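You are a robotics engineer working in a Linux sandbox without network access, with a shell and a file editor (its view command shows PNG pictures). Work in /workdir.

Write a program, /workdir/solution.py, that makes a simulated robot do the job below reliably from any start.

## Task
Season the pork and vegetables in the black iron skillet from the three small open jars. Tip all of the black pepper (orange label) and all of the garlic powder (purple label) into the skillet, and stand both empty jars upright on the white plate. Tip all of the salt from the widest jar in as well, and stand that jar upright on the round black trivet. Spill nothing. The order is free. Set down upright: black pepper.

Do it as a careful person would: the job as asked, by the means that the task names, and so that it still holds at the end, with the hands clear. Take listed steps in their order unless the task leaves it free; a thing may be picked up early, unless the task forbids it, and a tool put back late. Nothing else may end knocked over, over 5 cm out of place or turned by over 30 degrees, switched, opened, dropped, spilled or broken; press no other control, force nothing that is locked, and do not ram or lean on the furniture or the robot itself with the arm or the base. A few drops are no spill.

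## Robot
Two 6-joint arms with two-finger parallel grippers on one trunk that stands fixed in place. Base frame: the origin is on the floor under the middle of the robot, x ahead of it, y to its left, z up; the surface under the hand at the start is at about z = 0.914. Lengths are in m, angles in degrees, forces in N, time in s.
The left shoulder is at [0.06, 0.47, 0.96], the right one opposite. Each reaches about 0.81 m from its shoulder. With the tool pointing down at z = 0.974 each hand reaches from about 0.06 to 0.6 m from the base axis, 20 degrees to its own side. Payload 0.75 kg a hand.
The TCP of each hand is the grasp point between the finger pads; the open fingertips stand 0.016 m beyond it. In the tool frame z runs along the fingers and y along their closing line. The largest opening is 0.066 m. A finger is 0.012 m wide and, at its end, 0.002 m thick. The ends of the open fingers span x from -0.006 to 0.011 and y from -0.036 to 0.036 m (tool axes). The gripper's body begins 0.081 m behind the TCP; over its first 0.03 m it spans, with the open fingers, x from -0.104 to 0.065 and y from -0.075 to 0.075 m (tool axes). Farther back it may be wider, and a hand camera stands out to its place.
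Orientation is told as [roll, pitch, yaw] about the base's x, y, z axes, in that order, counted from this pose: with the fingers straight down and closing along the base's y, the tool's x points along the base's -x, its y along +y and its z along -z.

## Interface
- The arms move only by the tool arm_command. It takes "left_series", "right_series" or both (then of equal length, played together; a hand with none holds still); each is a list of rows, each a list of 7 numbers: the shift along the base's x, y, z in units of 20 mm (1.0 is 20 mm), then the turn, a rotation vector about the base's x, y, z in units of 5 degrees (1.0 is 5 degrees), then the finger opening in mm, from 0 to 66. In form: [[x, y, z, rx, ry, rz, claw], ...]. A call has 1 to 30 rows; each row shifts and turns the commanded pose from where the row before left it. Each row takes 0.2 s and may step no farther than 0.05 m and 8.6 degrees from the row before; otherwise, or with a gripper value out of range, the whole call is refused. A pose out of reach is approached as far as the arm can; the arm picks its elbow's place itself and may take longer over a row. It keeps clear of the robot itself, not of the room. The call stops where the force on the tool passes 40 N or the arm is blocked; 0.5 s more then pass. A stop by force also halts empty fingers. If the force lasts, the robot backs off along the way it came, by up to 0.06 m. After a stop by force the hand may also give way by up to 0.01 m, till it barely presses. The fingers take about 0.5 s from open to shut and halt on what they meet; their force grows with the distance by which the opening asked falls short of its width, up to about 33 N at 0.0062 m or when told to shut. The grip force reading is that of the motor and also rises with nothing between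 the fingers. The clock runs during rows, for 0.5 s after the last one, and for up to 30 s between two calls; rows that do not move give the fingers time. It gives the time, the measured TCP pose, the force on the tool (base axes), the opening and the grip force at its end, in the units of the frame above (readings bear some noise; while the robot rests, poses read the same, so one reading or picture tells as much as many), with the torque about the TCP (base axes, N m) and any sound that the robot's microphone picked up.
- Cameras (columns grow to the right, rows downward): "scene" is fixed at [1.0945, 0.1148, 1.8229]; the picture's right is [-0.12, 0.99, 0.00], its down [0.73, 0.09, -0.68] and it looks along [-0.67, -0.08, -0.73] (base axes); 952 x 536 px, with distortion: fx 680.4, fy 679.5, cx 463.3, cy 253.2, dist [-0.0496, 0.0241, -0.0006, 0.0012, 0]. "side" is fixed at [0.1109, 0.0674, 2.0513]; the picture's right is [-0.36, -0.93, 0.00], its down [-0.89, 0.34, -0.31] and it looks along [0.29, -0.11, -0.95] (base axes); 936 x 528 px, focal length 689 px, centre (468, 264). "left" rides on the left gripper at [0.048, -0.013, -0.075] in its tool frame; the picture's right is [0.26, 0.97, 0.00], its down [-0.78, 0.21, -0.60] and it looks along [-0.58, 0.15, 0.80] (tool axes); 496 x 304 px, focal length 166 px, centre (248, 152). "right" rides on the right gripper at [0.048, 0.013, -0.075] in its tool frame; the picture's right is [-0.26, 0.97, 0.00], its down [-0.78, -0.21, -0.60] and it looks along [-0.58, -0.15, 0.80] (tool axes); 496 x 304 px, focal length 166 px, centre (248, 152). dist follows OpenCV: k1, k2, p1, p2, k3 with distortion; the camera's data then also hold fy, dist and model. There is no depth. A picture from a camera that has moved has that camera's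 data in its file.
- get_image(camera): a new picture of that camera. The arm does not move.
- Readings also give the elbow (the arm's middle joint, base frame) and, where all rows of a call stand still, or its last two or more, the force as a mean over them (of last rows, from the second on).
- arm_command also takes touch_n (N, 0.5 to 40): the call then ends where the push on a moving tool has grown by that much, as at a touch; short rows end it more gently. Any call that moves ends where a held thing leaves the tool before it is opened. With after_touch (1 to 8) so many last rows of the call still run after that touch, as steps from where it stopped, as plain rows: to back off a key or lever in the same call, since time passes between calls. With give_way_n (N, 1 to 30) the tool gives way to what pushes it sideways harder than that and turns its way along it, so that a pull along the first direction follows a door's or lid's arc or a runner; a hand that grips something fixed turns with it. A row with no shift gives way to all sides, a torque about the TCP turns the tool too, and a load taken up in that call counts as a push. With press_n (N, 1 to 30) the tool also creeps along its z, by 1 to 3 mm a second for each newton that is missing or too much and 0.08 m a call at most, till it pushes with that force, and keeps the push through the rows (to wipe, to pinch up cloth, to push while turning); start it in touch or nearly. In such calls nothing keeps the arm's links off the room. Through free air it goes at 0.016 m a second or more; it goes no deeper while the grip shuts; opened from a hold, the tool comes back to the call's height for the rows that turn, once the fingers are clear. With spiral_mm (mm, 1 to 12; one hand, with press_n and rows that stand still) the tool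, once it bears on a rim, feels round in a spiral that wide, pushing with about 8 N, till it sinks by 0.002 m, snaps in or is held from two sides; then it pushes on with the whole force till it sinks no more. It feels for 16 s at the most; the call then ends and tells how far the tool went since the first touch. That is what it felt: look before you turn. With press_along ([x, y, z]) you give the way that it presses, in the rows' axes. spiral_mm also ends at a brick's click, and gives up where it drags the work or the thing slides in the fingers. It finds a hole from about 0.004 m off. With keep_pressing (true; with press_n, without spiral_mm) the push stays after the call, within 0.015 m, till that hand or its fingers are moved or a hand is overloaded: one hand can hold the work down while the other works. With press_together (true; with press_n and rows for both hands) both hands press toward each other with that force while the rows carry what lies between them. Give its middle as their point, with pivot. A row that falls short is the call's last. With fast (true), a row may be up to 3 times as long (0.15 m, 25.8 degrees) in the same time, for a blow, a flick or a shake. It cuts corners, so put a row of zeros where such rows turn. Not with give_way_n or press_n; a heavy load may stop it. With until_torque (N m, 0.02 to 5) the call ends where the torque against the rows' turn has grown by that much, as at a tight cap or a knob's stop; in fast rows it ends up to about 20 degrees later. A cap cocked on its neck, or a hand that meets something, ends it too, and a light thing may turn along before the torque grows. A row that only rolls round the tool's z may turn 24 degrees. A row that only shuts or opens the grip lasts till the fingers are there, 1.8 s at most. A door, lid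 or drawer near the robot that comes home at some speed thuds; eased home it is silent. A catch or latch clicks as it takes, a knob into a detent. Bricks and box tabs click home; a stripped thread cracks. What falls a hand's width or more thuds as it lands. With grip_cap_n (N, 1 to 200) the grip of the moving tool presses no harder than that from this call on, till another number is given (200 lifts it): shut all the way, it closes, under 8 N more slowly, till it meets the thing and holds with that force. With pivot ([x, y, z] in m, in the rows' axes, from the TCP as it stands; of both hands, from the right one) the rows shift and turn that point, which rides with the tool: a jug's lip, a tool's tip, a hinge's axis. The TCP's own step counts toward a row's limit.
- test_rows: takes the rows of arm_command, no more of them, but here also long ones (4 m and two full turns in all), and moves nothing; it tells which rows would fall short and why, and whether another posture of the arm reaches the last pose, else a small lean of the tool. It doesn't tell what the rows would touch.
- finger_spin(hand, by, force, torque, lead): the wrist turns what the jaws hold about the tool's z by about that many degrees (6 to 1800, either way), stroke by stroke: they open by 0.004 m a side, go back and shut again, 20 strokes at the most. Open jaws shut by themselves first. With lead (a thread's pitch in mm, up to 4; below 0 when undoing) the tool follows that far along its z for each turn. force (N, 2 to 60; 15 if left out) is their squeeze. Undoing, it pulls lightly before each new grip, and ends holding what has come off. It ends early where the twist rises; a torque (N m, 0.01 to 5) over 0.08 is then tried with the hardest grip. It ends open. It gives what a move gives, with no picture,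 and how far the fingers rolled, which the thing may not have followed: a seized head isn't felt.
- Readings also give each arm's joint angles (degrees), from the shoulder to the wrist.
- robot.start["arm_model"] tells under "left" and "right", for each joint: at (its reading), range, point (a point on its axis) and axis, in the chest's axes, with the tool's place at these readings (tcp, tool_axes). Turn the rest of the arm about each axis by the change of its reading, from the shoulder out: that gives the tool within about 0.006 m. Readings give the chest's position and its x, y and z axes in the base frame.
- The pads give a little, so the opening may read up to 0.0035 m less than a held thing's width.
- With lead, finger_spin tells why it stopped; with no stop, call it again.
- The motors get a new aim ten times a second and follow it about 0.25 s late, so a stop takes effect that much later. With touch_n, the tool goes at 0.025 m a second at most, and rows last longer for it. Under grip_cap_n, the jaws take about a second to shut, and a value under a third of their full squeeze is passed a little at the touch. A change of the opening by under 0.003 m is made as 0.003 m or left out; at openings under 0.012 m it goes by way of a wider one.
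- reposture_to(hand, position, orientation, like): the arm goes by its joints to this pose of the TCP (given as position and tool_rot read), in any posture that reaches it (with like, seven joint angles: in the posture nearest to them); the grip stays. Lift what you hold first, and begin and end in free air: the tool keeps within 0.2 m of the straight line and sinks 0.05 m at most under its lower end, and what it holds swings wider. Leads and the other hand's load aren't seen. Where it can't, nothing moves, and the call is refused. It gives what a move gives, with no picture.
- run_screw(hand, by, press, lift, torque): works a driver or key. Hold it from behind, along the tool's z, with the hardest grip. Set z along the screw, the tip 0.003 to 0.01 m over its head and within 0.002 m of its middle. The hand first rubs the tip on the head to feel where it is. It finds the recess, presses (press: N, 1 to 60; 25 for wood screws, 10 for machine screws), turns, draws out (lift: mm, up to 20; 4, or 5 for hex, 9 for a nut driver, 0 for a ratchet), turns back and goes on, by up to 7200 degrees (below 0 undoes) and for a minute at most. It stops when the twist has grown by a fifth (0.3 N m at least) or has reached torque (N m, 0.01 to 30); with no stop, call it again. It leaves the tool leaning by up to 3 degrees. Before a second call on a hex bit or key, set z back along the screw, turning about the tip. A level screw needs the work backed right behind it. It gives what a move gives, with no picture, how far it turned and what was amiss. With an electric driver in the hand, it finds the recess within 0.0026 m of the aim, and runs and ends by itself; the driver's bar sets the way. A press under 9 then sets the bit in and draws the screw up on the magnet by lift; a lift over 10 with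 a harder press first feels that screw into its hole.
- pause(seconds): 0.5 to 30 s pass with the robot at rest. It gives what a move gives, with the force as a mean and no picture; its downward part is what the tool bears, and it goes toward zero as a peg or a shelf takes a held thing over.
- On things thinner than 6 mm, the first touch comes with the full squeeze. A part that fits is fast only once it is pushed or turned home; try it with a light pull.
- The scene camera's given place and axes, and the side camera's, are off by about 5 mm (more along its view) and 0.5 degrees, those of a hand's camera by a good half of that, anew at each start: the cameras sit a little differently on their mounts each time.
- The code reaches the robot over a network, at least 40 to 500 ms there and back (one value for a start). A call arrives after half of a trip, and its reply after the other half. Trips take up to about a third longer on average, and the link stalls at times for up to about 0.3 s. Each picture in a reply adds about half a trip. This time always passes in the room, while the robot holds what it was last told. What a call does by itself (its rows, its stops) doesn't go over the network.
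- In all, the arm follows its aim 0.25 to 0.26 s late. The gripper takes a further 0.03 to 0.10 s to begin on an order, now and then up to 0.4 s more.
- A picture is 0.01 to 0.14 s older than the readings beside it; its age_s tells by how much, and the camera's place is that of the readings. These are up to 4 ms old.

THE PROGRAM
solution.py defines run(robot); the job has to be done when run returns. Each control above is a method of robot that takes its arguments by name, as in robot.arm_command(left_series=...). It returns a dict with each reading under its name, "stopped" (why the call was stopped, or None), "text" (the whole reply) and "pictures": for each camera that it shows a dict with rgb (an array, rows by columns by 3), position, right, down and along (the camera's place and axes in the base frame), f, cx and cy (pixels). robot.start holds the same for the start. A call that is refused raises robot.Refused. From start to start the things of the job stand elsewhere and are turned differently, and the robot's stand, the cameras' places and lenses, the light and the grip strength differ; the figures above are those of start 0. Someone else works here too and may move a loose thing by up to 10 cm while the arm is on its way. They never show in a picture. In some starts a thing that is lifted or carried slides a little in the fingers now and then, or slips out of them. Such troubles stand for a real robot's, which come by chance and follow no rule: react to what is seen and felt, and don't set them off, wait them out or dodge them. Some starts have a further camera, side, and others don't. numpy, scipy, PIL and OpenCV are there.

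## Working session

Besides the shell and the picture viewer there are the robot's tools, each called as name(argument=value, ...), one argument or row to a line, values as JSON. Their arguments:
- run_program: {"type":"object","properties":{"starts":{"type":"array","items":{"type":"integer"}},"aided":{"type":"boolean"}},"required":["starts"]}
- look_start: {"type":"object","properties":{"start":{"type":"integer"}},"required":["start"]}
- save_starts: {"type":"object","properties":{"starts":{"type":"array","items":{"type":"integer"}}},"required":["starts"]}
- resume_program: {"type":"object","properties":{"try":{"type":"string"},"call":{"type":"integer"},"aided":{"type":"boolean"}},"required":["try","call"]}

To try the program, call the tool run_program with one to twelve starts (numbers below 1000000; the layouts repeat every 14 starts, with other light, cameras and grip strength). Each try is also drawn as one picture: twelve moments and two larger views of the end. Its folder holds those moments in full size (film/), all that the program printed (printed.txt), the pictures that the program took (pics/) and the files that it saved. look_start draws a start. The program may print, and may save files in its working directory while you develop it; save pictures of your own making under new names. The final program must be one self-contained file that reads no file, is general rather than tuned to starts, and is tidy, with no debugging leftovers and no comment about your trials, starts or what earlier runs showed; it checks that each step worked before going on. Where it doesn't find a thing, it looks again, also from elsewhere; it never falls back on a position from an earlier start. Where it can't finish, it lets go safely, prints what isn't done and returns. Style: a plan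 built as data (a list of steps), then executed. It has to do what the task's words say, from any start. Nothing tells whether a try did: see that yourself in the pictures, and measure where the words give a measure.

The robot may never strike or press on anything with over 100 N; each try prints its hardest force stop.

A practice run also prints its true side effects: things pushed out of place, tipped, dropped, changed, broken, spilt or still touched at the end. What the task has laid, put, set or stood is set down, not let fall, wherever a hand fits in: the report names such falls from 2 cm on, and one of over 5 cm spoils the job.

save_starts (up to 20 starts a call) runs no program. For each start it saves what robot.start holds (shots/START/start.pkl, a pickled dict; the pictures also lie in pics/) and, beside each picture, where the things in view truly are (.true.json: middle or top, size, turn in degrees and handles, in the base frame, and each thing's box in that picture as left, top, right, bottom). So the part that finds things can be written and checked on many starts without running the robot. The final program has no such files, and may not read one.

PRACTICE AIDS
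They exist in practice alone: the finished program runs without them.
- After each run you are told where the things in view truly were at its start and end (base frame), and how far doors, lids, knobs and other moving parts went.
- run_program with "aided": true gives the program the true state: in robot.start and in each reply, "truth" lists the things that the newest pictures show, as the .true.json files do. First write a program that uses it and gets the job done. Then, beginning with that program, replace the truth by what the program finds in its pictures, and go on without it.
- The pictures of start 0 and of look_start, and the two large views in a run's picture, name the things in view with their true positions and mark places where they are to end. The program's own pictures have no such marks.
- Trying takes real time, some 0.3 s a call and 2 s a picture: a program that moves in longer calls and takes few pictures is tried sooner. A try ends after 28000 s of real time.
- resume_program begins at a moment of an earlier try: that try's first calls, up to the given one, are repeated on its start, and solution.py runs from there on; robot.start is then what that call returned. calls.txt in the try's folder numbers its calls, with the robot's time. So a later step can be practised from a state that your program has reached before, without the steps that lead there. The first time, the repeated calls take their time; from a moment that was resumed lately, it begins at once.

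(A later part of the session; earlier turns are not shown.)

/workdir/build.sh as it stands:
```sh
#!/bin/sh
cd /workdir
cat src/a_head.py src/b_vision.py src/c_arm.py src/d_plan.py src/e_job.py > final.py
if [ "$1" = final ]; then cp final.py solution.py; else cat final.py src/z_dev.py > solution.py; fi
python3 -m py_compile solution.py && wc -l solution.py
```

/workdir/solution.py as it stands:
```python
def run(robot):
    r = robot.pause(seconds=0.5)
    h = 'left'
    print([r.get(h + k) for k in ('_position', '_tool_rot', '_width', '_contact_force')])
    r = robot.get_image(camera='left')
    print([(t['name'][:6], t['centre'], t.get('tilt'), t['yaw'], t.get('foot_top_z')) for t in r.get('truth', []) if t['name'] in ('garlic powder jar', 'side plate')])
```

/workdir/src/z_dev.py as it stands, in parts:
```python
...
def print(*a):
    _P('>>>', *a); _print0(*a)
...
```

View /workdir/v/a.png

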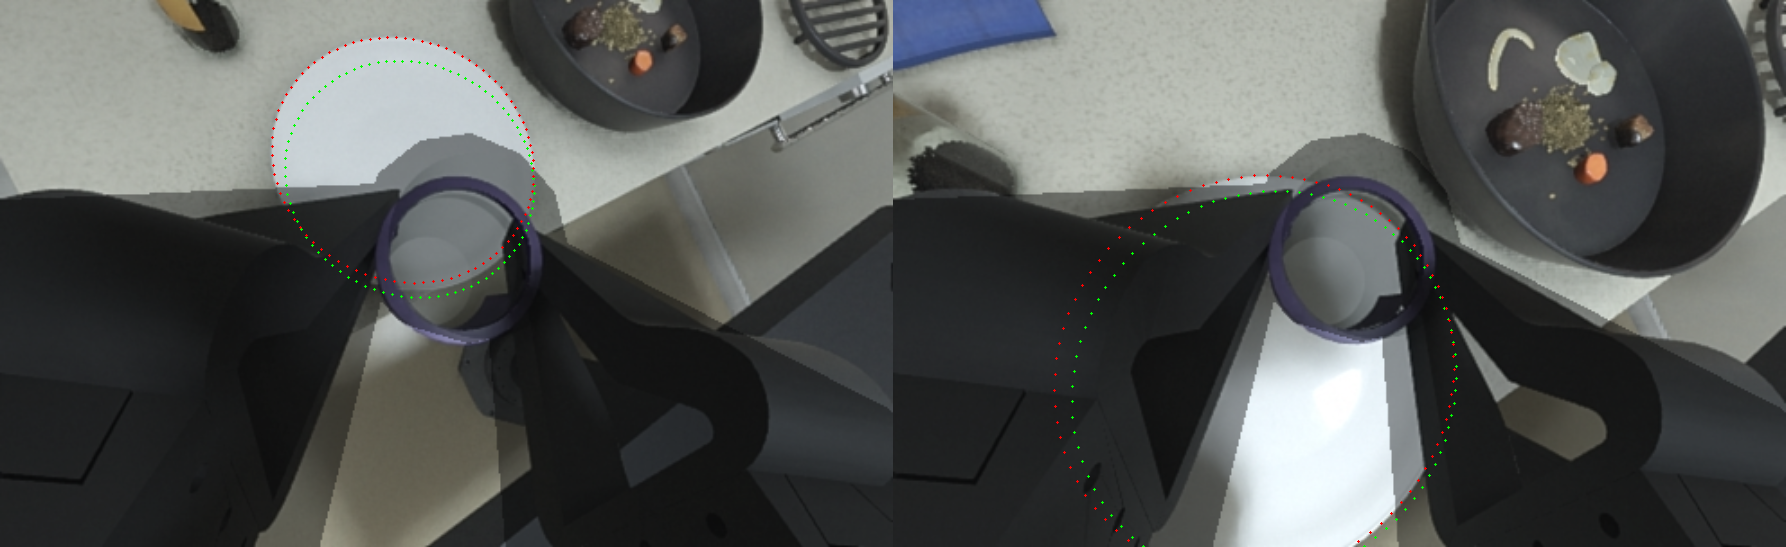

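```bash
cd /workdir && cat > t_dish2.py <<'E'
import glob,re,numpy as np
np.set_printoptions(precision=1,suppress=True,linewidth=200)
def vec(s): return np.array([float(x) for x in s.split()])
rows=[]
for d in sorted(glob.glob('runs/01[5-9]*/out.txt')+glob.glob('runs/02[0-3]*/out.txt')+glob.glob('runs/03[12]*/out.txt')):
    L=open(d).read().split('\n'); cur={}; tag=''
    for l in L:
        if l[:1].isdigit(): tag=l.split()[1]; continue
        m=re.match(r'\s+fit (.*?) s([-\d.]+) shift \[(.*?)\] err \[(.*?)\]',l)
        if not m or not tag.startswith('stand'): continue
        k,s,sh,er=m[1],float(m[2]),vec(m[3]),vec(m[4])
        if 'hover' in tag: cur={'hov':er,'hs':s,'loc':er-sh,'k':k,'d':d[5:-8]}
        elif 'watch_grip' in tag: cur['eh']=er
        elif k in('plate','trivet') and 'eh' in cur: cur['close']=er; cur['cs']=s; rows.append(cur); cur={}
print(len(rows))
for k in ('plate','trivet'):
    R=[r for r in rows if r['k']==k]; eh=np.array([r['eh'][:2] for r in R])
    def st(n,e): e=np.linalg.norm(e,axis=1); print(k,n,len(e),'rms %.1f'%np.sqrt((e**2).mean()),'worst',np.sort(e)[-5:])
    hov=np.array([r['hov'][:2] for r in R]); cl=np.array([r['close'][:2] for r in R]); cs=np.array([r['cs'] for r in R])
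    st('true',-eh); st('hover',hov-eh); st('half hover',hov/2-eh); st('close',cl-eh); st('close>.4',(cl-eh)[cs>0.4]); st('close<.4',(cl-eh)[cs<=0.4]) if (cs<=.4).any() else 0
    print(np.sort(cs)[:14]*100)
for r in rows:
    if r['cs']<0.45 or np.linalg.norm((r['hov']-r['eh'])[:2])>15: print(r['d'],r['k'],r['hs'],r['hov'],r['cs'],r['close'],r['eh'])
E
python3 t_dish2.py
```

```text
112Traceback (most recent call last):
  File "/workdir/t_dish2.py", line 17, in <module>
    R=[r for r in rows if r['k']==k]; eh=np.array([r['eh'][:2] for r in R])
                          ~^^^^^
KeyError: 'k'
```

```bash
cd /workdir && sed -i "s/and 'eh' in cur:/and 'eh' in cur and 'k' in cur:/" t_dish2.py && python3 t_dish2.py
```

```text
106
plate true 66 rms 3.7 worst [ 5.4  5.6  5.7  6.4 11.9]
plate hover 66 rms 7.2 worst [13.  13.1 13.5 13.7 14.7]
plate half hover 66 rms 4.4 worst [7.5 7.6 7.9 8.1 8.2]
plate close 66 rms 5.2 worst [ 7.8  8.1  8.5  9.2 10.6]
plate close>.4 62 rms 5.1 worst [ 7.5  7.8  8.1  8.5 10.6]
plate close<.4 4 rms 6.9 worst [4.6 6.2 7.  9.2]
[24. 31. 39. 39. 41. 42. 42. 42. 44. 46. 46. 46. 49. 53.]
trivet true 40 rms 4.5 worst [7.6 8.3 8.4 9.  9.2]
trivet hover 40 rms 9.6 worst [12.7 14.5 16.9 16.9 25.6]
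trivet half hover 40 rms 6.2 worst [ 8.3  8.5 12.3 12.7 16.3]
trivet close 40 rms 5.8 worst [ 8.6  9.3  9.6  9.9 13. ]
trivet close>.4 40 rms 5.8 worst [ 8.6  9.3  9.6  9.9 13. ]
[44. 49. 50. 53. 59. 60. 65. 66. 66. 67. 68. 68. 69. 69.]
015_start13 plate 0.8 [12.3 -5.  11. ] 0.24 [ 6.5 -7.  -2.7] [5.2 2.1 3.8]
015_start2 plate 0.79 [-6.  -2.7  5.7] 0.42 [-4.5 -4.8  5.7] [-3.8  2.2  4.1]
015_start2 plate 0.72 [-5.6  4.8  8. ] 0.42 [-6.6  5.1  7.2] [-2.5  5.9  4.9]
015_start2 trivet 0.7 [ -5.   -8.3 -20.2] 0.75 [-4.3 -1.1 -3.5] [-3.5  8.5 -5.5]
016_start13 plate 0.77 [ 8.5 -7.3 10.3] 0.42 [ 2.5 -5.9 -0.8] [2.9 1.9 3.3]
017_start1 plate 0.67 [9.7 3.9 7. ] 0.39 [5.9 4.6 3.8] [-0.2  3.4  3.6]
017_start1 trivet 0.74 [ 0.5 11.3  0.8] 0.44 [2.  2.7 2.5] [-6.5  4.   4.6]
018_start2 trivet 0.68 [ -4.8  -9.  -20.4] 0.77 [-3.9 -1.4 -3.7] [-2.9  7.8 -5.2]
018_start5 plate 0.67 [-0.7  3.1  0.8] 0.44 [-0.3  3.9  2.5] [-0.5  0.2 -0.5]
019_start11 plate 0.75 [ 6.6 -4.   8. ] 0.41 [3.8 1.  3.2] [1.8 2.3 2.1]
023_start2 trivet 0.66 [-11.  -16.2  -9. ] 0.78 [-3.4 -1.9 -5.7] [-2.7  8.  -5.3]
023_start9 plate 0.75 [ 7.8  2.5 -1.3] 0.39 [2.2 0.5 3.5] [-1.7  2.9  1.8]
032_start9 plate 0.71 [5.8 3.4 0. ] 0.31 [ 2.9  6.5 -1. ] [-2.4  2.   1.4]
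```

```bash
cd /workdir; ./build.sh final; cmp solution.py sol_v2.py && echo same; wc -l src/[a-e]_*.py; ls runs | tail -15
```

```text
1294 solution.py
same
   84 src/a_head.py
  382 src/b_vision.py
  261 src/c_arm.py
  160 src/d_plan.py
  407 src/e_job.py
 1294 total
032_start12
032_start208
032_start9
033_start300
033_start301
033_start302
033_start303
033_start304
033_start305
033_start306
033_start307
033_start308
033_start309
034_start309
035_start309
```

```bash
cd /workdir; cat src/a_head.py src/d_plan.py
```

```text
"""Season the skillet from three open jars and stand the empty jars on plate and trivet.

The fixed cameras give a rough map of the counter. Each jar is then taken from the side
with the hand camera on top, so that the camera guides the grasp and looks into the held
jar. A roll of the wrist tips the jar over the skillet; it is set down by feel.

The plan is a list of steps. A step whose check fails raises a Setback and is tried again:
a moved thing is sought anew, a jar that has slid is gripped anew, a fallen one is righted.
"""
from collections import Counter, deque
from dataclasses import dataclass
from itertools import product, takewhile

import cv2
import numpy as np
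from scipy.spatial.transform import Rotation

COUNTER_Z = 0.914
UP = np.array([0.0, 0.0, 1.0])
UPRIGHT = np.eye(3)                     # a stance: its third column runs from foot to rim
WORK_AREA = ((0.22, -0.60), (0.88, 0.64))       # two corners


@dataclass(frozen=True)
class Kind:
    """A round thing. Heights count from its foot; the rim is the circle that is seen."""
    name: str
    radius: float
    height: float
    rim_radius: float
    rim_height: float
    floor: float = 0.0      # dishes: the height at which things rest on them
    colours: tuple = ()     # of a dish; of a jar's ring, label, label's inside, label's hem and grains


# Colours are red, green and blue in percent of the counter's.
PEPPER = Kind("black pepper jar", 0.020, 0.086, 0.0176, 0.071, colours=(
    (33, 33, 33), (90, 68, 43), (43, 37, 29), (70, 55, 37), (28, 28, 28)))
GARLIC = Kind("garlic powder jar", 0.020, 0.086, 0.0176, 0.071, colours=(
    (58, 53, 76), (52, 46, 66), (39, 35, 46), (49, 43, 64), (64, 59, 47)))
SALT = Kind("salt jar", 0.027, 0.080, 0.0245, 0.066, colours=(
    (120, 122, 128), (90, 91, 95), (61, 63, 67), (37, 41, 49), (68, 72, 77)))
SKILLET = Kind("skillet", 0.130, 0.049, 0.129, 0.048, floor=0.006)
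PLATE = Kind("plate", 0.100, 0.020, 0.0995, 0.019, floor=0.008, colours=(117, 120, 127))
TRIVET = Kind("trivet", 0.090, 0.018, 0.090, 0.014, floor=0.018, colours=(47, 47, 49))
JARS = (PEPPER, GARLIC, SALT)
DESTINATION = {PEPPER: PLATE, GARLIC: PLATE, SALT: TRIVET}
LABEL_HEIGHTS = (0.025, 0.031, 0.057)   # lower edge, top of the hem, upper edge
LABEL_ARC = 200


# ---------------------------------------------------------------- geometry

def turn(rotvec):
    return cv2.Rodrigues(np.asarray(rotvec, float))[0]


def rotvec_of(matrix):
    return Rotation.from_matrix(matrix).as_rotvec()


def heading(azimuth):
    a = np.radians(azimuth)
    return np.array([np.cos(a), np.sin(a), 0.0])


def lying(azimuth):
    """The stance of a jar on its side, with its mouth toward the azimuth."""
    return np.column_stack([-UP, heading(azimuth + 90), heading(azimuth)])


def spokes(count):
    a = np.arange(count) * 2 * np.pi / count
    return np.stack([np.cos(a), np.sin(a), np.zeros(count)], axis=1)


def at_height(point, z):
    return np.array([point[0], point[1], z])


def apart(a, b):
    """Distance of two points as seen from above."""
    return float(np.hypot(a[0] - b[0], a[1] - b[1]))



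# ---------------------------------------------------------------- planning of moves

# The planner weighs risks: touching one thing counts as 1, and staying ROOM clear of it as 0.
ROOM = 0.03
GRIP_PITCHES = ((0.0, 50), (0.06, 44))          # price, pitch
FALLEN_PITCHES = ((0.0, 46), (0.2, 50))
VEERS = (0, -11, 11, -22, 22)   # off a lying jar's axis; the shutting fingers turn it into line
GRIP_DEPTHS = ((0.0, 0.03), (0.25, 0.02))       # price, depth of the grip under the jar's ring
SLEWS = (13, 19, 26, 34, 44)    # the hand stays this far off the arm's plane, so the wrist stays bent
CARRY_Z = 1.07
PLATE_SPOT = 0.036              # each of the two jars stands this far from the plate's middle
THROW = 0.036                   # how far the grains fly on beyond the jar's mouth
TIPPING = ((0, 0), (40, 13), (75, 29), (110, 42), (140, 53), (172, 64))     # roll, fall in pitch


def nearness(gap):
    return max(1 - gap / ROOM, 0.0) ** 2


def crowding(balls, places):
    """The risk that the balls touch the things at their places."""
    total = 0.0
    for kind, foot in places.items():
        out = np.hypot(balls[:, 0] - foot[0], balls[:, 1] - foot[1]) - kind.radius
        if kind is SKILLET:
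            out = np.maximum(out, -0.025 - out)
        up = balls[:, 2] - foot[2] - kind.height
        gap = np.where((out > 0) & (up > 0), np.hypot(out, up), np.maximum(out, up))
        total += nearness((gap - balls[:, 3]).min())
    return total


def risk(arm, route, places, opening, carrying=False):
    """The risk of touching things along the joint route, or of straining the joints."""
    balls = np.vstack([arm.balls(joints, opening) for joints in route])
    total = (crowding(balls, places) + nearness((balls[:, 2] - balls[:, 3]).min() - COUNTER_Z)
             + strain(route) / 25)
    if carrying:
        lines = [arm.jar_line(*arm.place(joints)[:2]) for joints in route]
        total += crowding(np.array([[*(foot + axis * height), arm.jar.radius] for foot, axis in lines
                                    for height in (0.015, 0.04, 0.06)]), places)
    return total


def others(places, kind):
    return {other: foot for other, foot in places.items() if other is not kind}


def backed_off(pose, distance):
    return moved(pose, -distance * axes_of(pose)[:, 2])


def grips(arm, jar, foot, stance):
    """Prices and poses of the hand at a jar in that place, counted from the jar's foot."""
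    if stance is not UPRIGHT:       # the usual grip, turned over with the jar
        axis = stance[:, 2]
        for (price, pitch), (extra, depth), veer in product(FALLEN_PITCHES, GRIP_DEPTHS, VEERS):
            azimuth = np.degrees(np.arctan2(-axis[1], -axis[0])) + veer
            pose = pose_at(axis * (jar.rim_height - depth) + UP * 0.002, azimuth, pitch, 0)
            yield price + extra + 0.0008 * veer ** 2, pose
    elif arm.jar is jar:
        for slew in SLEWS:
            azimuth = arm.bearing(foot) + arm.sense * slew
            pose = pose_at(np.zeros(3), azimuth, arm.upright_pitch(), arm.sense * 180)
            yield 0.003 * abs(slew - 19), moved(pose, -axes_of(pose) @ arm.jar_foot)
    else:
        choices = product(GRIP_PITCHES, GRIP_DEPTHS, SLEWS, (1, -1))
        for (price, pitch), (extra, depth), slew, sense in choices:
            azimuth = arm.bearing(foot) + sense * slew
            pose = pose_at(UP * (jar.rim_height - depth), azimuth, pitch, sense * 180)
            yield price + extra + 0.003 * abs(slew - 19), backed_off(pose, -0.003)


def best_grip(arm, jar, foot, places, stance=UPRIGHT):
    """The risk and the pose, counted from the jar's foot, of the best way in and out around it."""
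    least, best = np.inf, None
    for price, grip in sorted(grips(arm, jar, foot, stance), key=lambda choice: choice[0]):
        if price < least:
            pose = moved(grip, foot)
            total = price + risk(arm, arm.route(backed_off(pose, 0.07), pose), others(places, jar), OPEN)
            if total < least:
                least, best = total, grip
    return least, best


def best_spot(arm, jar, dish, places, follower=None):
    """The risk and the offset from the dish's foot of the best place for a jar on it.

    A jar that is to follow has to stay easy to reach, and needs the opposite place.
    """
    def value(offset):
        spot = places[dish] + offset
        total = best_grip(arm, jar, spot, places)[0]
        total += sum(3 * nearness(apart(spot, foot) - jar.radius - kind.radius)
                     for kind, foot in others(places, jar).items() if kind in JARS)
        if follower is not None:
            later = {**places, jar: spot}
            total += best_grip(arm, follower, places[follower], later)[0]
            total += best_grip(arm, follower, places[dish] + offset * [-1, -1, 1], later)[0]
        return total

    offsets = (spokes(12) * PLATE_SPOT if dish is PLATE else np.zeros((1, 3))) + UP * dish.floor
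    return min(((value(offset), offset) for offset in offsets), key=lambda choice: choice[0])


def lookout_pose(arm, bearing, distance):
    """A pose high over the counter; the bearing counts outward from straight ahead."""
    outward = np.sign(arm.shoulder[1])
    sense, pitch = (outward, 50) if arm.jar is None else (arm.sense, arm.upright_pitch())
    point = at_height(arm.shoulder + distance * heading(outward * bearing), 1.17)
    return pose_at(point, outward * bearing + sense * 25, pitch, sense * 180)


def within_reach(arm, pose):
    """The pose, drawn toward the shoulder as far as the elbow needs."""
    for _ in range(30):
        if arm.route(pose)[0][2] >= JOINT_LOW[2]:
            break
        pose = moved(pose, -0.005 * heading(arm.bearing(pose)))
    return pose


def landing(arm, pose):
    """Where the grains come down that leave the held jar in this pose."""
    foot, axis = arm.jar_line(pose[:3], axes_of(pose))
    mouth, lean = foot + axis * arm.jar.rim_height, axis * [1, 1, 0]
    return at_height(mouth + THROW * lean / max(np.linalg.norm(lean), 0.6), COUNTER_Z)


def best_tipping(arm, places):
    """Poses that roll the held jar from upright to mouth down over the skillet."""
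    bearing, upright = arm.bearing(places[SKILLET]), arm.upright_pitch()

    def poses(slew, short, extra):
        target = places[SKILLET] - short * heading(bearing)
        level = [pose_at(UP * (CARRY_Z + extra), bearing + arm.sense * slew, upright - fall,
                         arm.sense * (180 - roll)) for roll, fall in TIPPING]
        return [within_reach(arm, moved(pose, target - landing(arm, pose))) for pose in level]

    def value(choice):
        slew, _, extra = choice
        tipping = poses(*choice)
        return (risk(arm, arm.route(*tipping)[::2], places, arm.width(), carrying=True) + 6 * extra
                + 0.003 * slew + 100 * apart(landing(arm, tipping[-2]), places[SKILLET]) ** 2)

    return poses(*min(product((15, 22, 30), (0.0, 0.02, 0.04), (0.0, 0.02, 0.04)), key=value))


def best_swing(arm, goal, places):
    """A joint route to the goal, arched upward as far as the things beneath require."""
    start = arm.joints()
    share = np.linspace(0, 1, int(np.degrees(np.abs(goal - start).max()) / 3) + 4)
    share = (share - 0.08 * np.sin(2 * np.pi * share))[:, None]
    arch = np.minimum(np.minimum(share, 1 - share) * 5, 1) * np.eye(6)[1]
    routes = [start + share * (goal - start) + arch * np.radians(lift) for lift in (0, 4, 8, 14)]
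    risks = [risk(arm, route[1:-1], places, arm.width(), arm.jar is not None) + 0.02 * index
             for index, route in enumerate(routes)]
    return routes[int(np.argmin(risks))][1:]
```

```bash
cd /workdir; cat src/e_job.py
```

```text
# ---------------------------------------------------------------- the job

RANGE = 0.76        # a jar is sought this far from its arm's shoulder, a dish from the robot's middle
LOOKOUTS = ((-35, 0.36), (0, 0.36), (0, 0.52), (-35, 0.52))     # left arm's bearing, distance
APPROACH = ((0.085, 0.007), (0.062, 0.0025), (0.0, 0.003))      # distance from the grip, tolerance
TRIES = 9           # setbacks allowed for each jar
RETRIES = {"take": ["retrieve", "take"],    # what a failed step is replaced by; others just repeat
           "tip": ["retrieve", "take", "tip"],
           "stand": ["retrieve", "take", "stand"],
           "check": ["retrieve", "take", "stand", "withdraw", "check"],
           "retrieve": []}


class Job:
    """The steps of the job, and the map of the counter that they share."""

    def __init__(self, robot):
        self.robot = robot
        self.arms = [Arm(robot, "left"), Arm(robot, "right")]
        self.cameras = {name: np.zeros(3) for name in robot.start["pictures"]
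                        if name not in ("left", "right")}   # the fixed ones, with their errors
        self.first_views = []   # what they showed before anything was touched
        self.places = {}        # the foot of each thing that is not in a hand
        self.hands = {}         # the arm that serves each jar
        self.origins = {}       # where each jar was taken from
        self.mishaps = {}       # where the hand was at each jar's last setback
        self.stood = {}         # where each finished jar stands, counted from its dish
        self.emptied, self.setbacks = set(), Counter()

    # ------------------------------------------------------------ the map

    def fixed_views(self):
        views = []
        for name, error in self.cameras.items():
            view = View(self.robot.get_image(camera=name)["pictures"][name])
            view.position -= error
            view.hide(solid for arm in self.arms for solid in arm.solids())
            views.append(view)
        return views

    def align_cameras(self):
        """Makes each fixed camera agree with the map, which then holds when one is blocked."""
        self.first_views = self.fixed_views()
        for name, view in zip(self.cameras, self.first_views):
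            seen = {kind: locate([view], kind, foot[2], {}, foot, 0.03)
                    for kind, foot in self.places.items()}
            errors = [foot - self.places[kind] for kind, foot in seen.items() if foot is not None]
            if errors:
                self.cameras[name] += np.median(errors, axis=0)

    def enter(self, kind, foot):
        """Puts a thing on the map. A jar may stand on a dish, and then moves with it."""
        floors = [dish.floor for dish in (PLATE, TRIVET) if kind in JARS and dish in self.places
                  and apart(foot, self.places[dish]) < dish.radius]
        self.places[kind] = at_height(foot, COUNTER_Z + max(floors, default=0.0))
        for jar, offset in self.stood.items():
            if DESTINATION[jar] is kind:
                self.places[jar] = self.places[kind] + offset

    def update_map(self):
        """Follows the things that the fixed cameras clearly show in a new place, and names them."""
        views, shifted = self.fixed_views(), []
        for kind, old in list(self.places.items()):
            if kind not in self.stood:
                foot = locate(views, kind, old[2], self.places, old, strictness=1.55)
                if foot is not None and apart(foot, old) > 0.02:
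                    self.enter(kind, foot)
                    shifted.append(kind)
        return shifted

    def need(self, *kinds):
        """Makes sure that the things are on the map, if need be by looking from elsewhere."""
        def missing():
            return [kind for kind in kinds if kind not in self.places]

        def search(views):
            for kind in missing():
                origin = self.hands[kind].shoulder if kind in JARS else np.zeros(3)
                foot = locate(views, kind, COUNTER_Z, self.places, origin, RANGE)
                if foot is not None:
                    self.enter(kind, foot)

        self.update_map()
        if missing():
            for arm in self.arms:
                self.park(arm)
            search(self.fixed_views())
        for arm in self.arms:
            if missing():
                for lookout in takewhile(lambda _: missing(), LOOKOUTS):
                    self.swing(arm, lookout_pose(arm, *lookout))
                    search([arm.look(past_jar=True)])
                self.park(arm)
        if missing():
            raise Setback("not found: " + ", ".join(kind.name for kind in missing()))

    def need_unmoved(self, point):
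        """Makes sure by the fixed cameras that nothing near the point has been moved."""
        for kind in self.update_map():
            if apart(self.places[kind], point) < 0.3:
                raise Setback(f"the {kind.name} is not where it was")

    # ------------------------------------------------------------ close looks

    def sight(self, arm, kind, foot, stance=UPRIGHT, reach=0.016):
        """The foot of the thing as the hand camera sees it, close to the given one."""
        to_rim = stance[:, 2] * kind.rim_height
        rim, score = fit_rim(arm.look(past_jar=True), kind, foot + to_rim, (reach, reach, 0.016), stance)
        if score > (0.28 if stance is UPRIGHT else 0.2) and rim[2] - to_rim[2] > COUNTER_Z - 0.025:
            return rim - to_rim
        if kind in JARS:
            raise Setback(f"the hand camera does not see the {kind.name} in its place")
        return foot     # the fingers may hide all of a dish's rim

    def hover(self, arm, pose, kind):
        """Swings to a pose that overlooks the thing, and gives its foot as seen from there."""
        self.swing(arm, within_reach(arm, pose))
        mapped = self.places[kind]
        self.need_unmoved(mapped)
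        view = arm.look(past_jar=True)
        foot = locate([view], kind, mapped[2], self.places, mapped, enough=0.8 if kind in JARS else 0.3)
        if foot is None:
            del self.places[kind]
            self.need(kind)
            foot = self.places[kind]
            if apart(foot, mapped) < 0.05:
                self.swing(arm, within_reach(arm, pose))
                return foot
        if apart(foot, mapped) >= 0.05:
            self.enter(kind, foot)
            raise Setback(f"the {kind.name} is not where it was")
        rim, score = fit_rim(view, kind, foot + UP * kind.rim_height, (0.01, 0.01, 0.016))
        return rim - UP * kind.rim_height if score > 0.3 else foot

    def face(self, arm, jar):
        """Takes the hand to where its best grip on the jar begins; gives the grip and the foot."""
        grip = best_grip(arm, jar, self.places[jar], self.places)[1]
        return grip, self.hover(arm, moved(backed_off(grip, 0.07), self.places[jar] + UP * 0.07), jar)

    def watch_grip(self, arm):
        """Learns from the hand camera how the jar sits in the fingers; by its neck it may hang askew."""
        jar, view = arm.jar, arm.look()
        foot, axis = arm.jar_line()
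        across = arm.axes()[:, 1]
        stance = np.column_stack([np.cross(across, axis), across, axis])
        rim, score = fit_rim(view, jar, foot + axis * (jar.rim_height - 0.008),
                             (0.022 if arm.holds_neck() else 0.015, 0.006, 0.02), stance)
        if score > 0.33 and arm.holds_neck():
            arm.jar_axis = arm.axes().T @ fit_lean(view, jar, rim, stance)
            arm.feel_jar()
        elif score > 0.33:
            arm.jar_foot = arm.axes().T @ (rim - axis * jar.rim_height - arm.position()) * [1, 0, 1]

    def need_firm_grip(self, arm):
        """A jar that has slid down to its neck is put back and gripped anew."""
        jar = arm.jar
        depth = jar.rim_height + arm.jar_foot @ arm.jar_axis
        if depth < 0.01 and self.setbacks[jar] < TRIES / 2:
            raise Setback(f"the {jar.name} has slid in the fingers", remedy=("put_back",))

    # ------------------------------------------------------------ moves

    def swing(self, arm, pose):
        """Goes by the joints to a pose high above the things."""
        arm.follow(best_swing(arm, arm.route(pose)[0], self.places), 0.15 if arm.jar else 0.22)
        arm.aim = pose

    def rise(self, arm):
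        """Takes the hand up clear of the things; open fingers first draw back."""
        pose = arm.aim = arm.pose()
        if pose[2] < CARRY_Z - 0.02:
            back = backed_off(pose, 0.05 if arm.jar is None and pose[2] < 1.0 else 0.0)
            arm.move(back, within_reach(arm, moved(back, UP * (CARRY_Z - back[2]))), speed=0.08)

    def park(self, arm):
        """Takes the arm out of the way: home, or with a jar to where that stays upright."""
        if not arm.parked():
            self.rise(arm)
            if arm.jar is None:
                arm.follow(best_swing(arm, arm.home, self.places), 0.22)
            else:
                self.swing(arm, lookout_pose(arm, 0, 0.36))

    def close_on(self, arm, jar, grip, foot, stance=UPRIGHT):
        """Steers the open fingers around the jar by the hand camera, and shuts them."""
        for distance, within in APPROACH:
            for _ in range(3):
                aimed_at = foot
                pose = moved(backed_off(grip, distance), foot)
                arm.move(pose, speed=0.05 + distance / 2, within=within)
                foot = self.sight(arm, jar, foot, stance, 0.016 + distance / 10)
                if apart(foot, aimed_at) < 0.003 + distance / 20:
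                    break
        arm.set_claw(2 * jar.radius + 0.006, 2 * jar.radius, 0.0)
        if not -0.008 < arm.width() - 2 * jar.radius < 0.004:
            raise Setback(f"the fingers missed the {jar.name}")
        arm.jar, arm.sense = jar, np.sign(grip[3] - arm.bearing(foot)) or 1
        axis = arm.axes().T @ stance[:, 2] * [1, 0, 1]      # the pads bring the jar into their plane
        arm.jar_axis = axis / np.linalg.norm(axis)
        arm.jar_foot = arm.axes().T @ (foot - arm.position()) * [1, 0, 1]
        arm.jar_width = arm.width()
        self.origins[jar] = at_height(foot, COUNTER_Z)
        self.places.pop(jar, None)

    def set_down(self, arm, pose):
        """Lowers the jar toward the pose till it bears on something, lets go and draws back."""
        def bears():
            stalled = len(heights) > 2 and heights[-3] - heights[-1] < 0.0015
            return stalled and heights[-1] > arm.aim[2] + 0.004 and arm.upward_force() > 5

        arm.move(moved(pose, UP * 0.022), speed=0.05)
        heights = [arm.position()[2]]
        while not bears():
            if arm.aim[2] < pose[2] - 0.04:
                raise Setback(f"the {arm.jar.name} met nothing to stand on")
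            goal = np.clip(arm.aim[2] - 0.0025, heights[-1] - 0.0075, heights[-1] - 0.001)
            arm.move(moved(arm.aim, UP * (goal - arm.aim[2])), speed=0.02)
            heights.append(arm.position()[2])
        jar, foot = arm.jar, arm.jar_line()[0]
        arm.jar = None
        arm.set_claw(2 * jar.radius, 2 * jar.radius + 0.006, OPEN)
        arm.aim = arm.pose()
        arm.move(backed_off(arm.aim, 0.07), speed=0.06)
        return foot

    # ------------------------------------------------------------ steps

    def take(self, jar):
        """Grips the jar, guided by the hand camera, and lifts it."""
        arm = self.hands[jar]
        if arm.jar is jar:
            return
        self.need(jar)
        self.close_on(arm, jar, *self.face(arm, jar))
        self.rise(arm)
        self.watch_grip(arm)
        self.need_firm_grip(arm)

    def retrieve(self, jar):
        """Looks whether the jar has fallen over; if so, grips it as it lies and rights it in the air.

        The pale salt jar cannot be made out on its side, so it is only ever sought upright.
        """
        arm = self.hands[jar]
        if not arm.parked():
            self.mishaps[jar] = arm.position()
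        if arm.jar is jar or jar not in self.mishaps:
            return
        self.park(arm)
        fallen = jar is not SALT and locate_fallen(self.fixed_views(), self.first_views, jar,
                                                   self.places, self.mishaps[jar])
        if not fallen:
            return
        foot, stance = fallen
        hazard, grip = best_grip(arm, jar, foot, self.places, stance)
        if hazard > 2.5:
            raise Setback(f"the {jar.name} lies where the hand cannot get at it")
        self.swing(arm, within_reach(arm, moved(backed_off(grip, 0.085), foot + UP * 0.08)))
        self.close_on(arm, jar, grip, foot, stance)
        above, (azimuth, pitch, _) = at_height(arm.position(), CARRY_Z), grip[3:]
        righting = (pose_at(above, azimuth, pitch + 20, 0),
                    pose_at(above, arm.bearing(above) + arm.sense * 25, 90 - pitch, arm.sense * 180))
        arm.move(*(within_reach(arm, pose) for pose in righting), speed=0.08)
        self.watch_grip(arm)

    def tip(self, jar):
        """Rolls the jar mouth down over the skillet, lets it run out and rights it again."""
        arm = self.hands[jar]
        self.need(SKILLET)
        foot = self.hover(arm, best_tipping(arm, self.places)[0], SKILLET)
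        self.need_firm_grip(arm)
        middle = at_height((foot + self.places[SKILLET]) / 2, COUNTER_Z)
        poses = best_tipping(arm, {**self.places, SKILLET: middle})
        if apart(landing(arm, poses[-2]), middle) > SKILLET.radius - 0.045:
            raise Setback("the skillet is out of reach")
        arm.move(*poses[:3], speed=0.08, within=0.008)
        arm.move(*poses[3:], speed=0.04)
        arm.call("pause", seconds=2.0)
        arm.move(*poses[-2::-1], speed=0.08)

    def stand(self, jar):
        """Sets the jar down on its dish once it is seen to be empty, and sees that it stands."""
        arm, dish = self.hands[jar], DESTINATION[jar]
        self.need(dish)
        follower = next((other for other in others(self.places, jar)
                         if DESTINATION.get(other) is dish and other not in self.stood), None)
        offset = best_spot(arm, jar, dish, self.places, follower)[1]
        spot = self.places[dish] + offset
        grip = best_grip(arm, jar, spot, self.places)[1]
        middle = self.hover(arm, moved(grip, spot + UP * 0.1 - 0.13 * heading(grip[3])), dish)
        pose = moved(grip, at_height(middle, COUNTER_Z) + offset)
        above = within_reach(arm, moved(pose, UP * 0.1))
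        arm.move(above, moved(pose, UP * 0.05), speed=0.08, within=0.009)
        self.need_unmoved(spot)
        self.watch_grip(arm)
        grip = best_grip(arm, jar, spot, self.places)[1]
        middle = at_height(self.sight(arm, dish, middle), COUNTER_Z)
        if speckle(arm.look(), jar, *arm.jar_line()) < 0.2:
            self.emptied.add(jar)
        elif self.setbacks[jar] < TRIES / 2:
            raise Setback(f"the {jar.name} is not empty", remedy=("tip",))
        self.places[jar] = spot
        foot = self.sight(arm, jar, self.set_down(arm, moved(grip, middle + offset)))
        if apart(foot, middle) > dish.radius - jar.radius - 0.01:
            raise Setback(f"the {jar.name} does not stand well on the {dish.name}")
        self.stood[jar] = at_height(foot - middle, dish.floor)
        self.rise(arm)

    def put_back(self, jar):
        """Stands the jar on a free place at or close to where it came from."""
        arm = self.hands[jar]
        if arm.jar is not jar:
            return
        self.update_map()
        spots = [self.origins[jar] + spoke * distance
                 for distance in (0, 0.04, 0.08) for spoke in spokes(8)]
        spot = min(spots, key=lambda foot: crowding(np.array([[*foot, 0.005]]), self.places))
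        pose = moved(best_grip(arm, jar, spot, self.places)[1], spot)
        self.swing(arm, within_reach(arm, moved(pose, UP * 0.1)))
        arm.move(moved(pose, UP * 0.04), speed=0.08)
        self.set_down(arm, pose)
        self.enter(jar, spot)
        self.rise(arm)

    def withdraw(self, jar):
        """Takes the jar's arm away from the things."""
        self.park(self.hands[jar])

    def check(self, jar):
        """With the hands clear, sees that the jar still stands on its dish; in doubt, from close by."""
        self.update_map()
        arm, foot, offset = self.hands[jar], self.places[jar], self.stood.pop(jar)
        if locate(self.fixed_views(), jar, foot[2], {}, foot, 0.03) is None:
            self.sight(arm, jar, self.face(arm, jar)[1])
        self.stood[jar] = offset
        self.park(arm)

    # ------------------------------------------------------------ plan

    def plan(self):
        """The list of steps. The plate's two jars come in the order that leaves the hand most room."""
        places = self.places
        self.need(PLATE, SKILLET, TRIVET)       # the plainest things first
        for jar, dish in DESTINATION.items():
            self.hands[jar] = min(self.arms, key=lambda arm: apart(arm.shoulder, places[dish]))
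        self.need(GARLIC, PEPPER, SALT)
        self.align_cameras()

        def hazard(pair):
            first, second = pair
            return (best_grip(self.hands[first], first, places[first], places)[0]
                    + best_spot(self.hands[first], first, PLATE, places, second)[0])

        order = [*min((PEPPER, GARLIC), (GARLIC, PEPPER), key=hazard), SALT]
        steps = []
        for jar, following in zip(order, order[1:] + [None]):
            steps += [("take", jar), ("tip", jar), ("stand", jar)]
            if self.hands.get(following) is not self.hands[jar]:
                steps.append(("withdraw", jar))
        return steps + [("check", jar) for jar in order]

    def recover(self, arm):
        """Takes the hand clear after a setback. It opens only if it carries nothing."""
        try:
            if arm.jar is None and arm.claw < OPEN:
                arm.set_claw(OPEN)
            self.rise(arm)
        except Setback as setback:
            print(f"while taking the hand clear: {setback}")

    def execute(self, plan):
        """Runs the steps. A failed one is tried again, after its remedy and with the jar in hand."""
        steps = deque(plan)
        while steps:
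            action, jar = steps.popleft()
            try:
                getattr(self, action)(jar)
            except Setback as setback:
                print(f"{action}, {jar.name}: {setback}")
                self.recover(self.hands[jar])
                self.setbacks[jar] += 1
                if self.setbacks[jar] < TRIES:
                    again = [*setback.remedy, *RETRIES.get(action, [action])]
                else:
                    steps = deque(step for step in steps if step[1] is not jar)
                    again = ["put_back", "withdraw"] if self.setbacks[jar] < 2 * TRIES else []
                steps.extendleft((step, jar) for step in reversed(again))

    def report(self):
        undone = [f"the {jar.name} is not emptied" for jar in JARS if jar not in self.emptied]
        undone += [f"the {jar.name} does not stand on the {DESTINATION[jar].name}"
                   for jar in JARS if jar not in self.stood]
        if undone:
            print("Not done: " + "; ".join(undone))
        else:
            print("All three jars are emptied and stand in place.")


def run(robot):
    job = Job(robot)
    try:
        job.execute(job.plan())
    except Setback as setback:
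        print(setback)
    job.report()
```

```bash
cd /workdir; cat src/c_arm.py
```

```text
# ---------------------------------------------------------------- arms

# A pose is [x, y, z, azimuth, pitch, roll]: the fingers point along the azimuth and by the
# pitch below the level. A roll of 180 or -180 degrees puts the hand camera on top.
# Joints are [waist, upper arm's elevation, elbow's bend, forearm roll, wrist bend, wrist roll].

OPEN = 0.066
JOINT_LOW = np.radians([-120, 12, 38, -165, 14, -165])      # also keeps elbow and wrist bent
JOINT_HIGH = np.radians([120, 150, 160, 165, 120, 165])
FOLDED = np.radians([0, 98, 80, 0, 109, 0])
STRETCHED = np.radians(12)      # the least bend of the elbow that is ever asked for
JOINT_PLAY = np.radians([0.12, 1.05, 0.55, 0.15, 0.15, 0.15])   # how far friction makes each lag
HAND_BALLS = np.array([                 # x, y, z in the tool frame, and radius
    (0, -0.055, -0.095, 0.025), (0, 0, -0.095, 0.025), (0, 0.055, -0.095, 0.025),
    (0, 0, -0.13, 0.035), (0, 0, -0.17, 0.035), (0, 0, -0.2, 0.035),
    (-0.05, 0, -0.125, 0.02), (-0.087, 0, -0.115, 0.028), (0.048, 0, -0.08, 0.024)])
FINGER_BALLS = np.array([               # y counts outward from the pad
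    (0, 0.001, 0.012, 0.005), (0, 0.004, 0.0, 0.007), (0, 0.008, -0.014, 0.01),
    (0, 0.013, -0.03, 0.014), (0, 0.02, -0.055, 0.022)])
FINGER_CORNERS = np.array([
    (0.009, -0.002, 0.019), (-0.008, -0.002, 0.019), (0.009, 0.006, 0.019), (0.018, 0.028, -0.025),
    (0.022, 0.048, -0.05), (0.02, 0.06, -0.07), (0.02, -0.002, -0.07), (-0.02, -0.002, -0.07),
    (-0.02, 0.06, -0.07)])
FINGER_EDGE = np.linspace((-0.0188, 0.0055, -0.03), (-0.0052, 0.0013, 0.01), 20)   # toward the gap
CUBE = np.array(list(product((-1, 1), repeat=3)))
ALONG_FOREARM = np.array([[0.0, 0, 1], [0, 1, 0], [-1, 0, 0]])     # tool axes with a straight wrist


class Setback(Exception):
    """A step did not work out. The remedy names steps to take before it is tried again."""

    def __init__(self, reason, remedy=()):
        super().__init__(reason)
        self.remedy = remedy


def pose_at(position, azimuth, pitch, roll):
    return np.array([*position, azimuth, pitch, roll], float)


def moved(pose, shift):
    return np.concatenate([pose[:3] + shift, pose[3:]])


def axes_of(pose):
    return Rotation.from_euler("ZYX", pose[3:], degrees=True).as_matrix() @ ALONG_FOREARM


def between(*poses):
    """Closely spaced poses on straight lines through the given ones."""
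    dense = [poses[0]]
    for start, end in zip(poses, poses[1:]):
        count = max(np.linalg.norm(end[:3] - start[:3]) / 0.02, np.abs(end[3:] - start[3:]).max() / 6)
        dense.extend(np.linspace(start, end, int(np.ceil(count)) + 1)[1:])
    return dense


def strain(joints):
    """By how many degrees the worst joint leaves its comfortable range."""
    return float(np.degrees(np.maximum(JOINT_LOW - joints, joints - JOINT_HIGH).max().clip(0)))


class Arm:
    """One arm: its kinematics, its shape, and moves that make up for the joints' friction."""

    def __init__(self, robot, side):
        self.robot, self.side, self.reading = robot, side, robot.start
        model = robot.start["arm_model"][side]
        shoulder, elbow, wrist = (np.array(model["point"][i]) for i in (1, 3, 5))
        self.shoulder = shoulder + robot.start["chest position"]
        self.upper, self.fore = np.linalg.norm(elbow - shoulder), np.linalg.norm(wrist - elbow)
        self.hand = np.linalg.norm(model["tcp"] - wrist)
        self.home = FOLDED + self.joints() * [1, 0, 0, 0, 0, 1]     # turned as it is at the start
        self.lag = np.zeros(6)      # where each motor's aim stands within its play
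        self.claw = OPEN            # the opening asked for
        self.aim = None             # the pose asked for last
        self.jar = None             # what the hand holds
        self.jar_foot = self.jar_axis = None    # the held jar, in the tool frame
        self.jar_width = None       # the opening at which it was gripped
        self.sense = 1              # to which side of the arm's plane the hand points with it
        self.camera_errors = []     # how far the hand camera was seen to sit off its given place

    def position(self):
        return np.array(self.reading[self.side + "_position"], float)

    def axes(self):
        angles = self.reading[self.side + "_tool_rot"]
        return Rotation.from_euler("xyz", angles, degrees=True).as_matrix() * [-1, 1, -1]

    def pose(self):
        angles = Rotation.from_matrix(self.axes() @ ALONG_FOREARM.T).as_euler("ZYX", degrees=True)
        return pose_at(self.position(), *angles)

    def width(self):
        return self.reading[self.side + "_width"]

    def upward_force(self):
        return self.reading[self.side + "_contact_force"][2]

    def joints(self):
        return self.solve(self.position(), self.axes())

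    def parked(self):
        return np.abs(self.joints() - self.home).max() < 0.15

    def bearing(self, point):
        return np.degrees(np.arctan2(point[1] - self.shoulder[1], point[0] - self.shoulder[0]))

    def solve(self, position, axes):
        """The joints for a place of the tool. Beyond reach the elbow's bend is negative."""
        x, y, z = position - self.hand * axes[:, 2] - self.shoulder
        span = x * x + y * y + z * z
        cosine = (span - self.upper ** 2 - self.fore ** 2) / (2 * self.upper * self.fore)
        bend = np.arccos(np.clip(cosine, -1, 1)) - 4 * max(cosine - 1, 0)
        waist = np.arctan2(y, x)
        elevation = np.arctan2(z, np.hypot(x, y)) + np.arctan2(
            self.fore * np.sin(bend), self.upper + self.fore * np.cos(bend))
        m = (turn((0, 0, waist)) @ turn((0, bend - elevation, 0))).T @ axes @ ALONG_FOREARM.T
        return np.array([waist, elevation, bend, np.arctan2(m[1, 0], -m[2, 0]),
                         np.arccos(np.clip(m[0, 0], -1, 1)), np.arctan2(m[0, 1], m[0, 2])])

    def route(self, *poses):
        return np.array([self.solve(pose[:3], axes_of(pose)) for pose in between(*poses)])

    def place(self, joints):
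        """The tool's position and axes, and the elbow's position."""
        waist, elevation, bend, roll, wrist, spin = joints
        plane = turn((0, 0, waist))
        elbow = self.shoulder + self.upper * plane @ [np.cos(elevation), 0, np.sin(elevation)]
        forearm = plane @ turn((0, bend - elevation, 0))
        axes = forearm @ turn((roll, 0, 0)) @ turn((0, wrist, 0)) @ turn((spin, 0, 0)) @ ALONG_FOREARM
        return elbow + self.fore * forearm[:, 0] + self.hand * axes[:, 2], axes, elbow

    def balls(self, joints, opening):
        """Hand and forearm as balls: rows of x, y, z, radius."""
        position, axes, elbow = self.place(joints)
        finger = FINGER_BALLS + [0, opening / 2, 0, 0]
        local = np.vstack([HAND_BALLS, finger, finger * [1, -1, 1, 1]])
        forearm = np.linspace(position - self.hand * axes[:, 2], elbow, 7)[1:]
        return np.vstack([np.column_stack([position + local[:, :3] @ axes.T, local[:, 3]]),
                          np.column_stack([forearm, np.full(len(forearm), 0.035)])])

    def jar_line(self, position=None, axes=None):
        """The foot and the axis of the held jar, with the tool at that place or as it stands."""
        if position is None:
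            position, axes = self.position(), self.axes()
        return position + axes @ self.jar_foot, axes @ self.jar_axis

    def upright_pitch(self):
        """The hand's pitch at which the held jar is upright."""
        return np.degrees(np.arcsin(-self.jar_axis[2]))

    def holds_neck(self):
        """The opening shrinks when the held jar slides down till its ring rests on the fingers."""
        return self.width() < self.jar_width - 0.002

    def feel_jar(self):
        """Learns from the opening whether the held jar is gone or hangs by its neck."""
        if self.width() < self.jar.radius:
            lost, self.jar = self.jar, None
            raise Setback(f"the {lost.name} slipped out of the fingers")
        if self.holds_neck():
            self.jar_foot = (0.003 - self.jar.rim_height) * self.jar_axis

    def solids(self):
        """The corners of convex solids that cover the whole arm."""
        joints = self.joints()
        upper_arm = np.vstack([end + 0.035 * CUBE for end in (self.shoulder, self.place(joints)[2])])
        return [upper_arm, *self.jar_solids(),
                *(ball[:3] + ball[3] * CUBE for ball in self.balls(joints, self.width()))]

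    def jar_solids(self):
        if self.jar is None:
            return []
        foot, axis = self.jar_line()
        return [np.vstack([foot + axis * height + spokes(12) * (self.jar.radius + 0.003)
                           for height in (0.0, self.jar.rim_height)])]

    def on_finger(self, points, sense):
        """Where points given for a finger lie in the room."""
        return self.position() + (points + [0, self.width() / 2, 0]) * [1, sense, 1] @ self.axes().T

    def gauge_camera(self, view):
        """Notes how far the hand camera sits off its given place, by how it sees the open fingers."""
        span = np.arange(-0.007, 0.0071, 0.00035)
        shifts = np.array(list(product(span, span, [0.0])))
        moves = (shifts @ self.axes().T)[:, None]
        contrasts = []
        for sense in (1, -1):
            edges = [self.on_finger(FINGER_EDGE + [0, out, 0], sense) for out in (-0.0008, 0.0008)]
            gap, finger = (view.sample(view.light, edge + moves) for edge in edges)
            contrasts.append(np.tanh(gap - finger).mean(axis=1))
        best = np.argmax(np.sum(contrasts, axis=0))
        if min(contrast[best] for contrast in contrasts) > 0.4:
            self.camera_errors.append(shifts[best])

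    def look(self, past_jar=False):
        """A view from the hand camera, with the fingers marked, and the held jar if it is in the way."""
        view = View(self.robot.get_image(camera=self.side)["pictures"][self.side])
        if self.width() > OPEN - 0.002:
            self.gauge_camera(view)
        if self.camera_errors:
            view.position -= self.axes() @ np.median(self.camera_errors, axis=0)
        view.hide([self.on_finger(FINGER_CORNERS, sense) for sense in (1, -1)])
        if past_jar:
            view.hide(self.jar_solids())
        return view

    def call(self, method, **arguments):
        try:
            self.reading = getattr(self.robot, method)(**arguments)
        except self.robot.Refused as refusal:
            raise Setback(f"the {self.side} arm refused a move: {refusal}") from None
        return self.reading

    def follow(self, route, speed):
        """Runs along the joint route, at so many metres a second at the most."""
        if route[:, 2].min() < STRETCHED:
            raise Setback(f"the goal is out of the {self.side} arm's reach")
        joints, rows = self.joints(), []
        position, axes, _ = self.place(joints + self.lag)
        for goal in route:
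            self.lag = np.clip(self.lag + 8 * (goal - joints), -JOINT_PLAY, JOINT_PLAY)
            next_position, next_axes, _ = self.place(goal + self.lag)
            shift, spin = next_position - position, np.degrees(rotvec_of(next_axes @ axes.T))
            count = int(max(np.linalg.norm(shift) / (0.2 * speed), np.linalg.norm(spin) / 8)) + 1
            rows += [[*map(float, shift / count / 0.02), *map(float, spin / count / 5),
                      self.claw * 1000]] * count
            joints, position, axes = goal, next_position, next_axes
        for first in range(0, len(rows), 30):
            self.call("arm_command", **{self.side + "_series": rows[first:first + 30]})
            if self.jar is not None:
                self.feel_jar()
            if self.reading["stopped"]:
                self.lag = np.zeros(6)
                raise Setback(f"the {self.side} arm was stopped: {self.reading['stopped']}")
        self.arrived(route[-1])

    def arrived(self, joints):
        position, axes, _ = self.place(joints)
        if (np.linalg.norm(self.position() - position) > 0.06
                or np.linalg.norm(rotvec_of(self.axes() @ axes.T)) > np.radians(10)):
            raise Setback(f"the {self.side} arm fell short of its goal")

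    def move(self, *poses, speed=0.12, within=None):
        """Goes in straight lines through the poses; corrects till it is within that of the last."""
        route = self.route(self.aim, *poses)
        self.follow(route[1:] if len(route) > 1 else route, speed)
        self.aim = poses[-1]
        for _ in range(3):
            if within is None or np.linalg.norm(self.position() - self.aim[:3]) <= within:
                break
            self.follow(route[-1:], speed)

    def set_claw(self, *openings):
        """Moves the fingers in stages. Each has a call: one may end early while the hand bears down."""
        for opening in openings:
            self.claw = opening
            rows = [[0.0] * 6 + [opening * 1000]] * (3 if opening == openings[-1] else 1)
            self.call("arm_command", **{self.side + "_series": rows})
```

```bash
cd /workdir; ls runs/033_start301; cat runs/033_start301/printed.txt; grep -n -i -B12 -A8 "force" runs/033_start301/calls.txt | cut -c1-220 | head -80
```

```text
calls.txt
film
film.png
pics
printed.txt
solution.py
take, black pepper jar: the black pepper jar slipped out of the fingers
stand, salt jar: the right arm was stopped: stopped in row 4 (right hand): the force on the tool passed its limit at 40 N (the readings are from after the stop); the commanded pose is now the measured one
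All three jars are emptied and stand in place.
```

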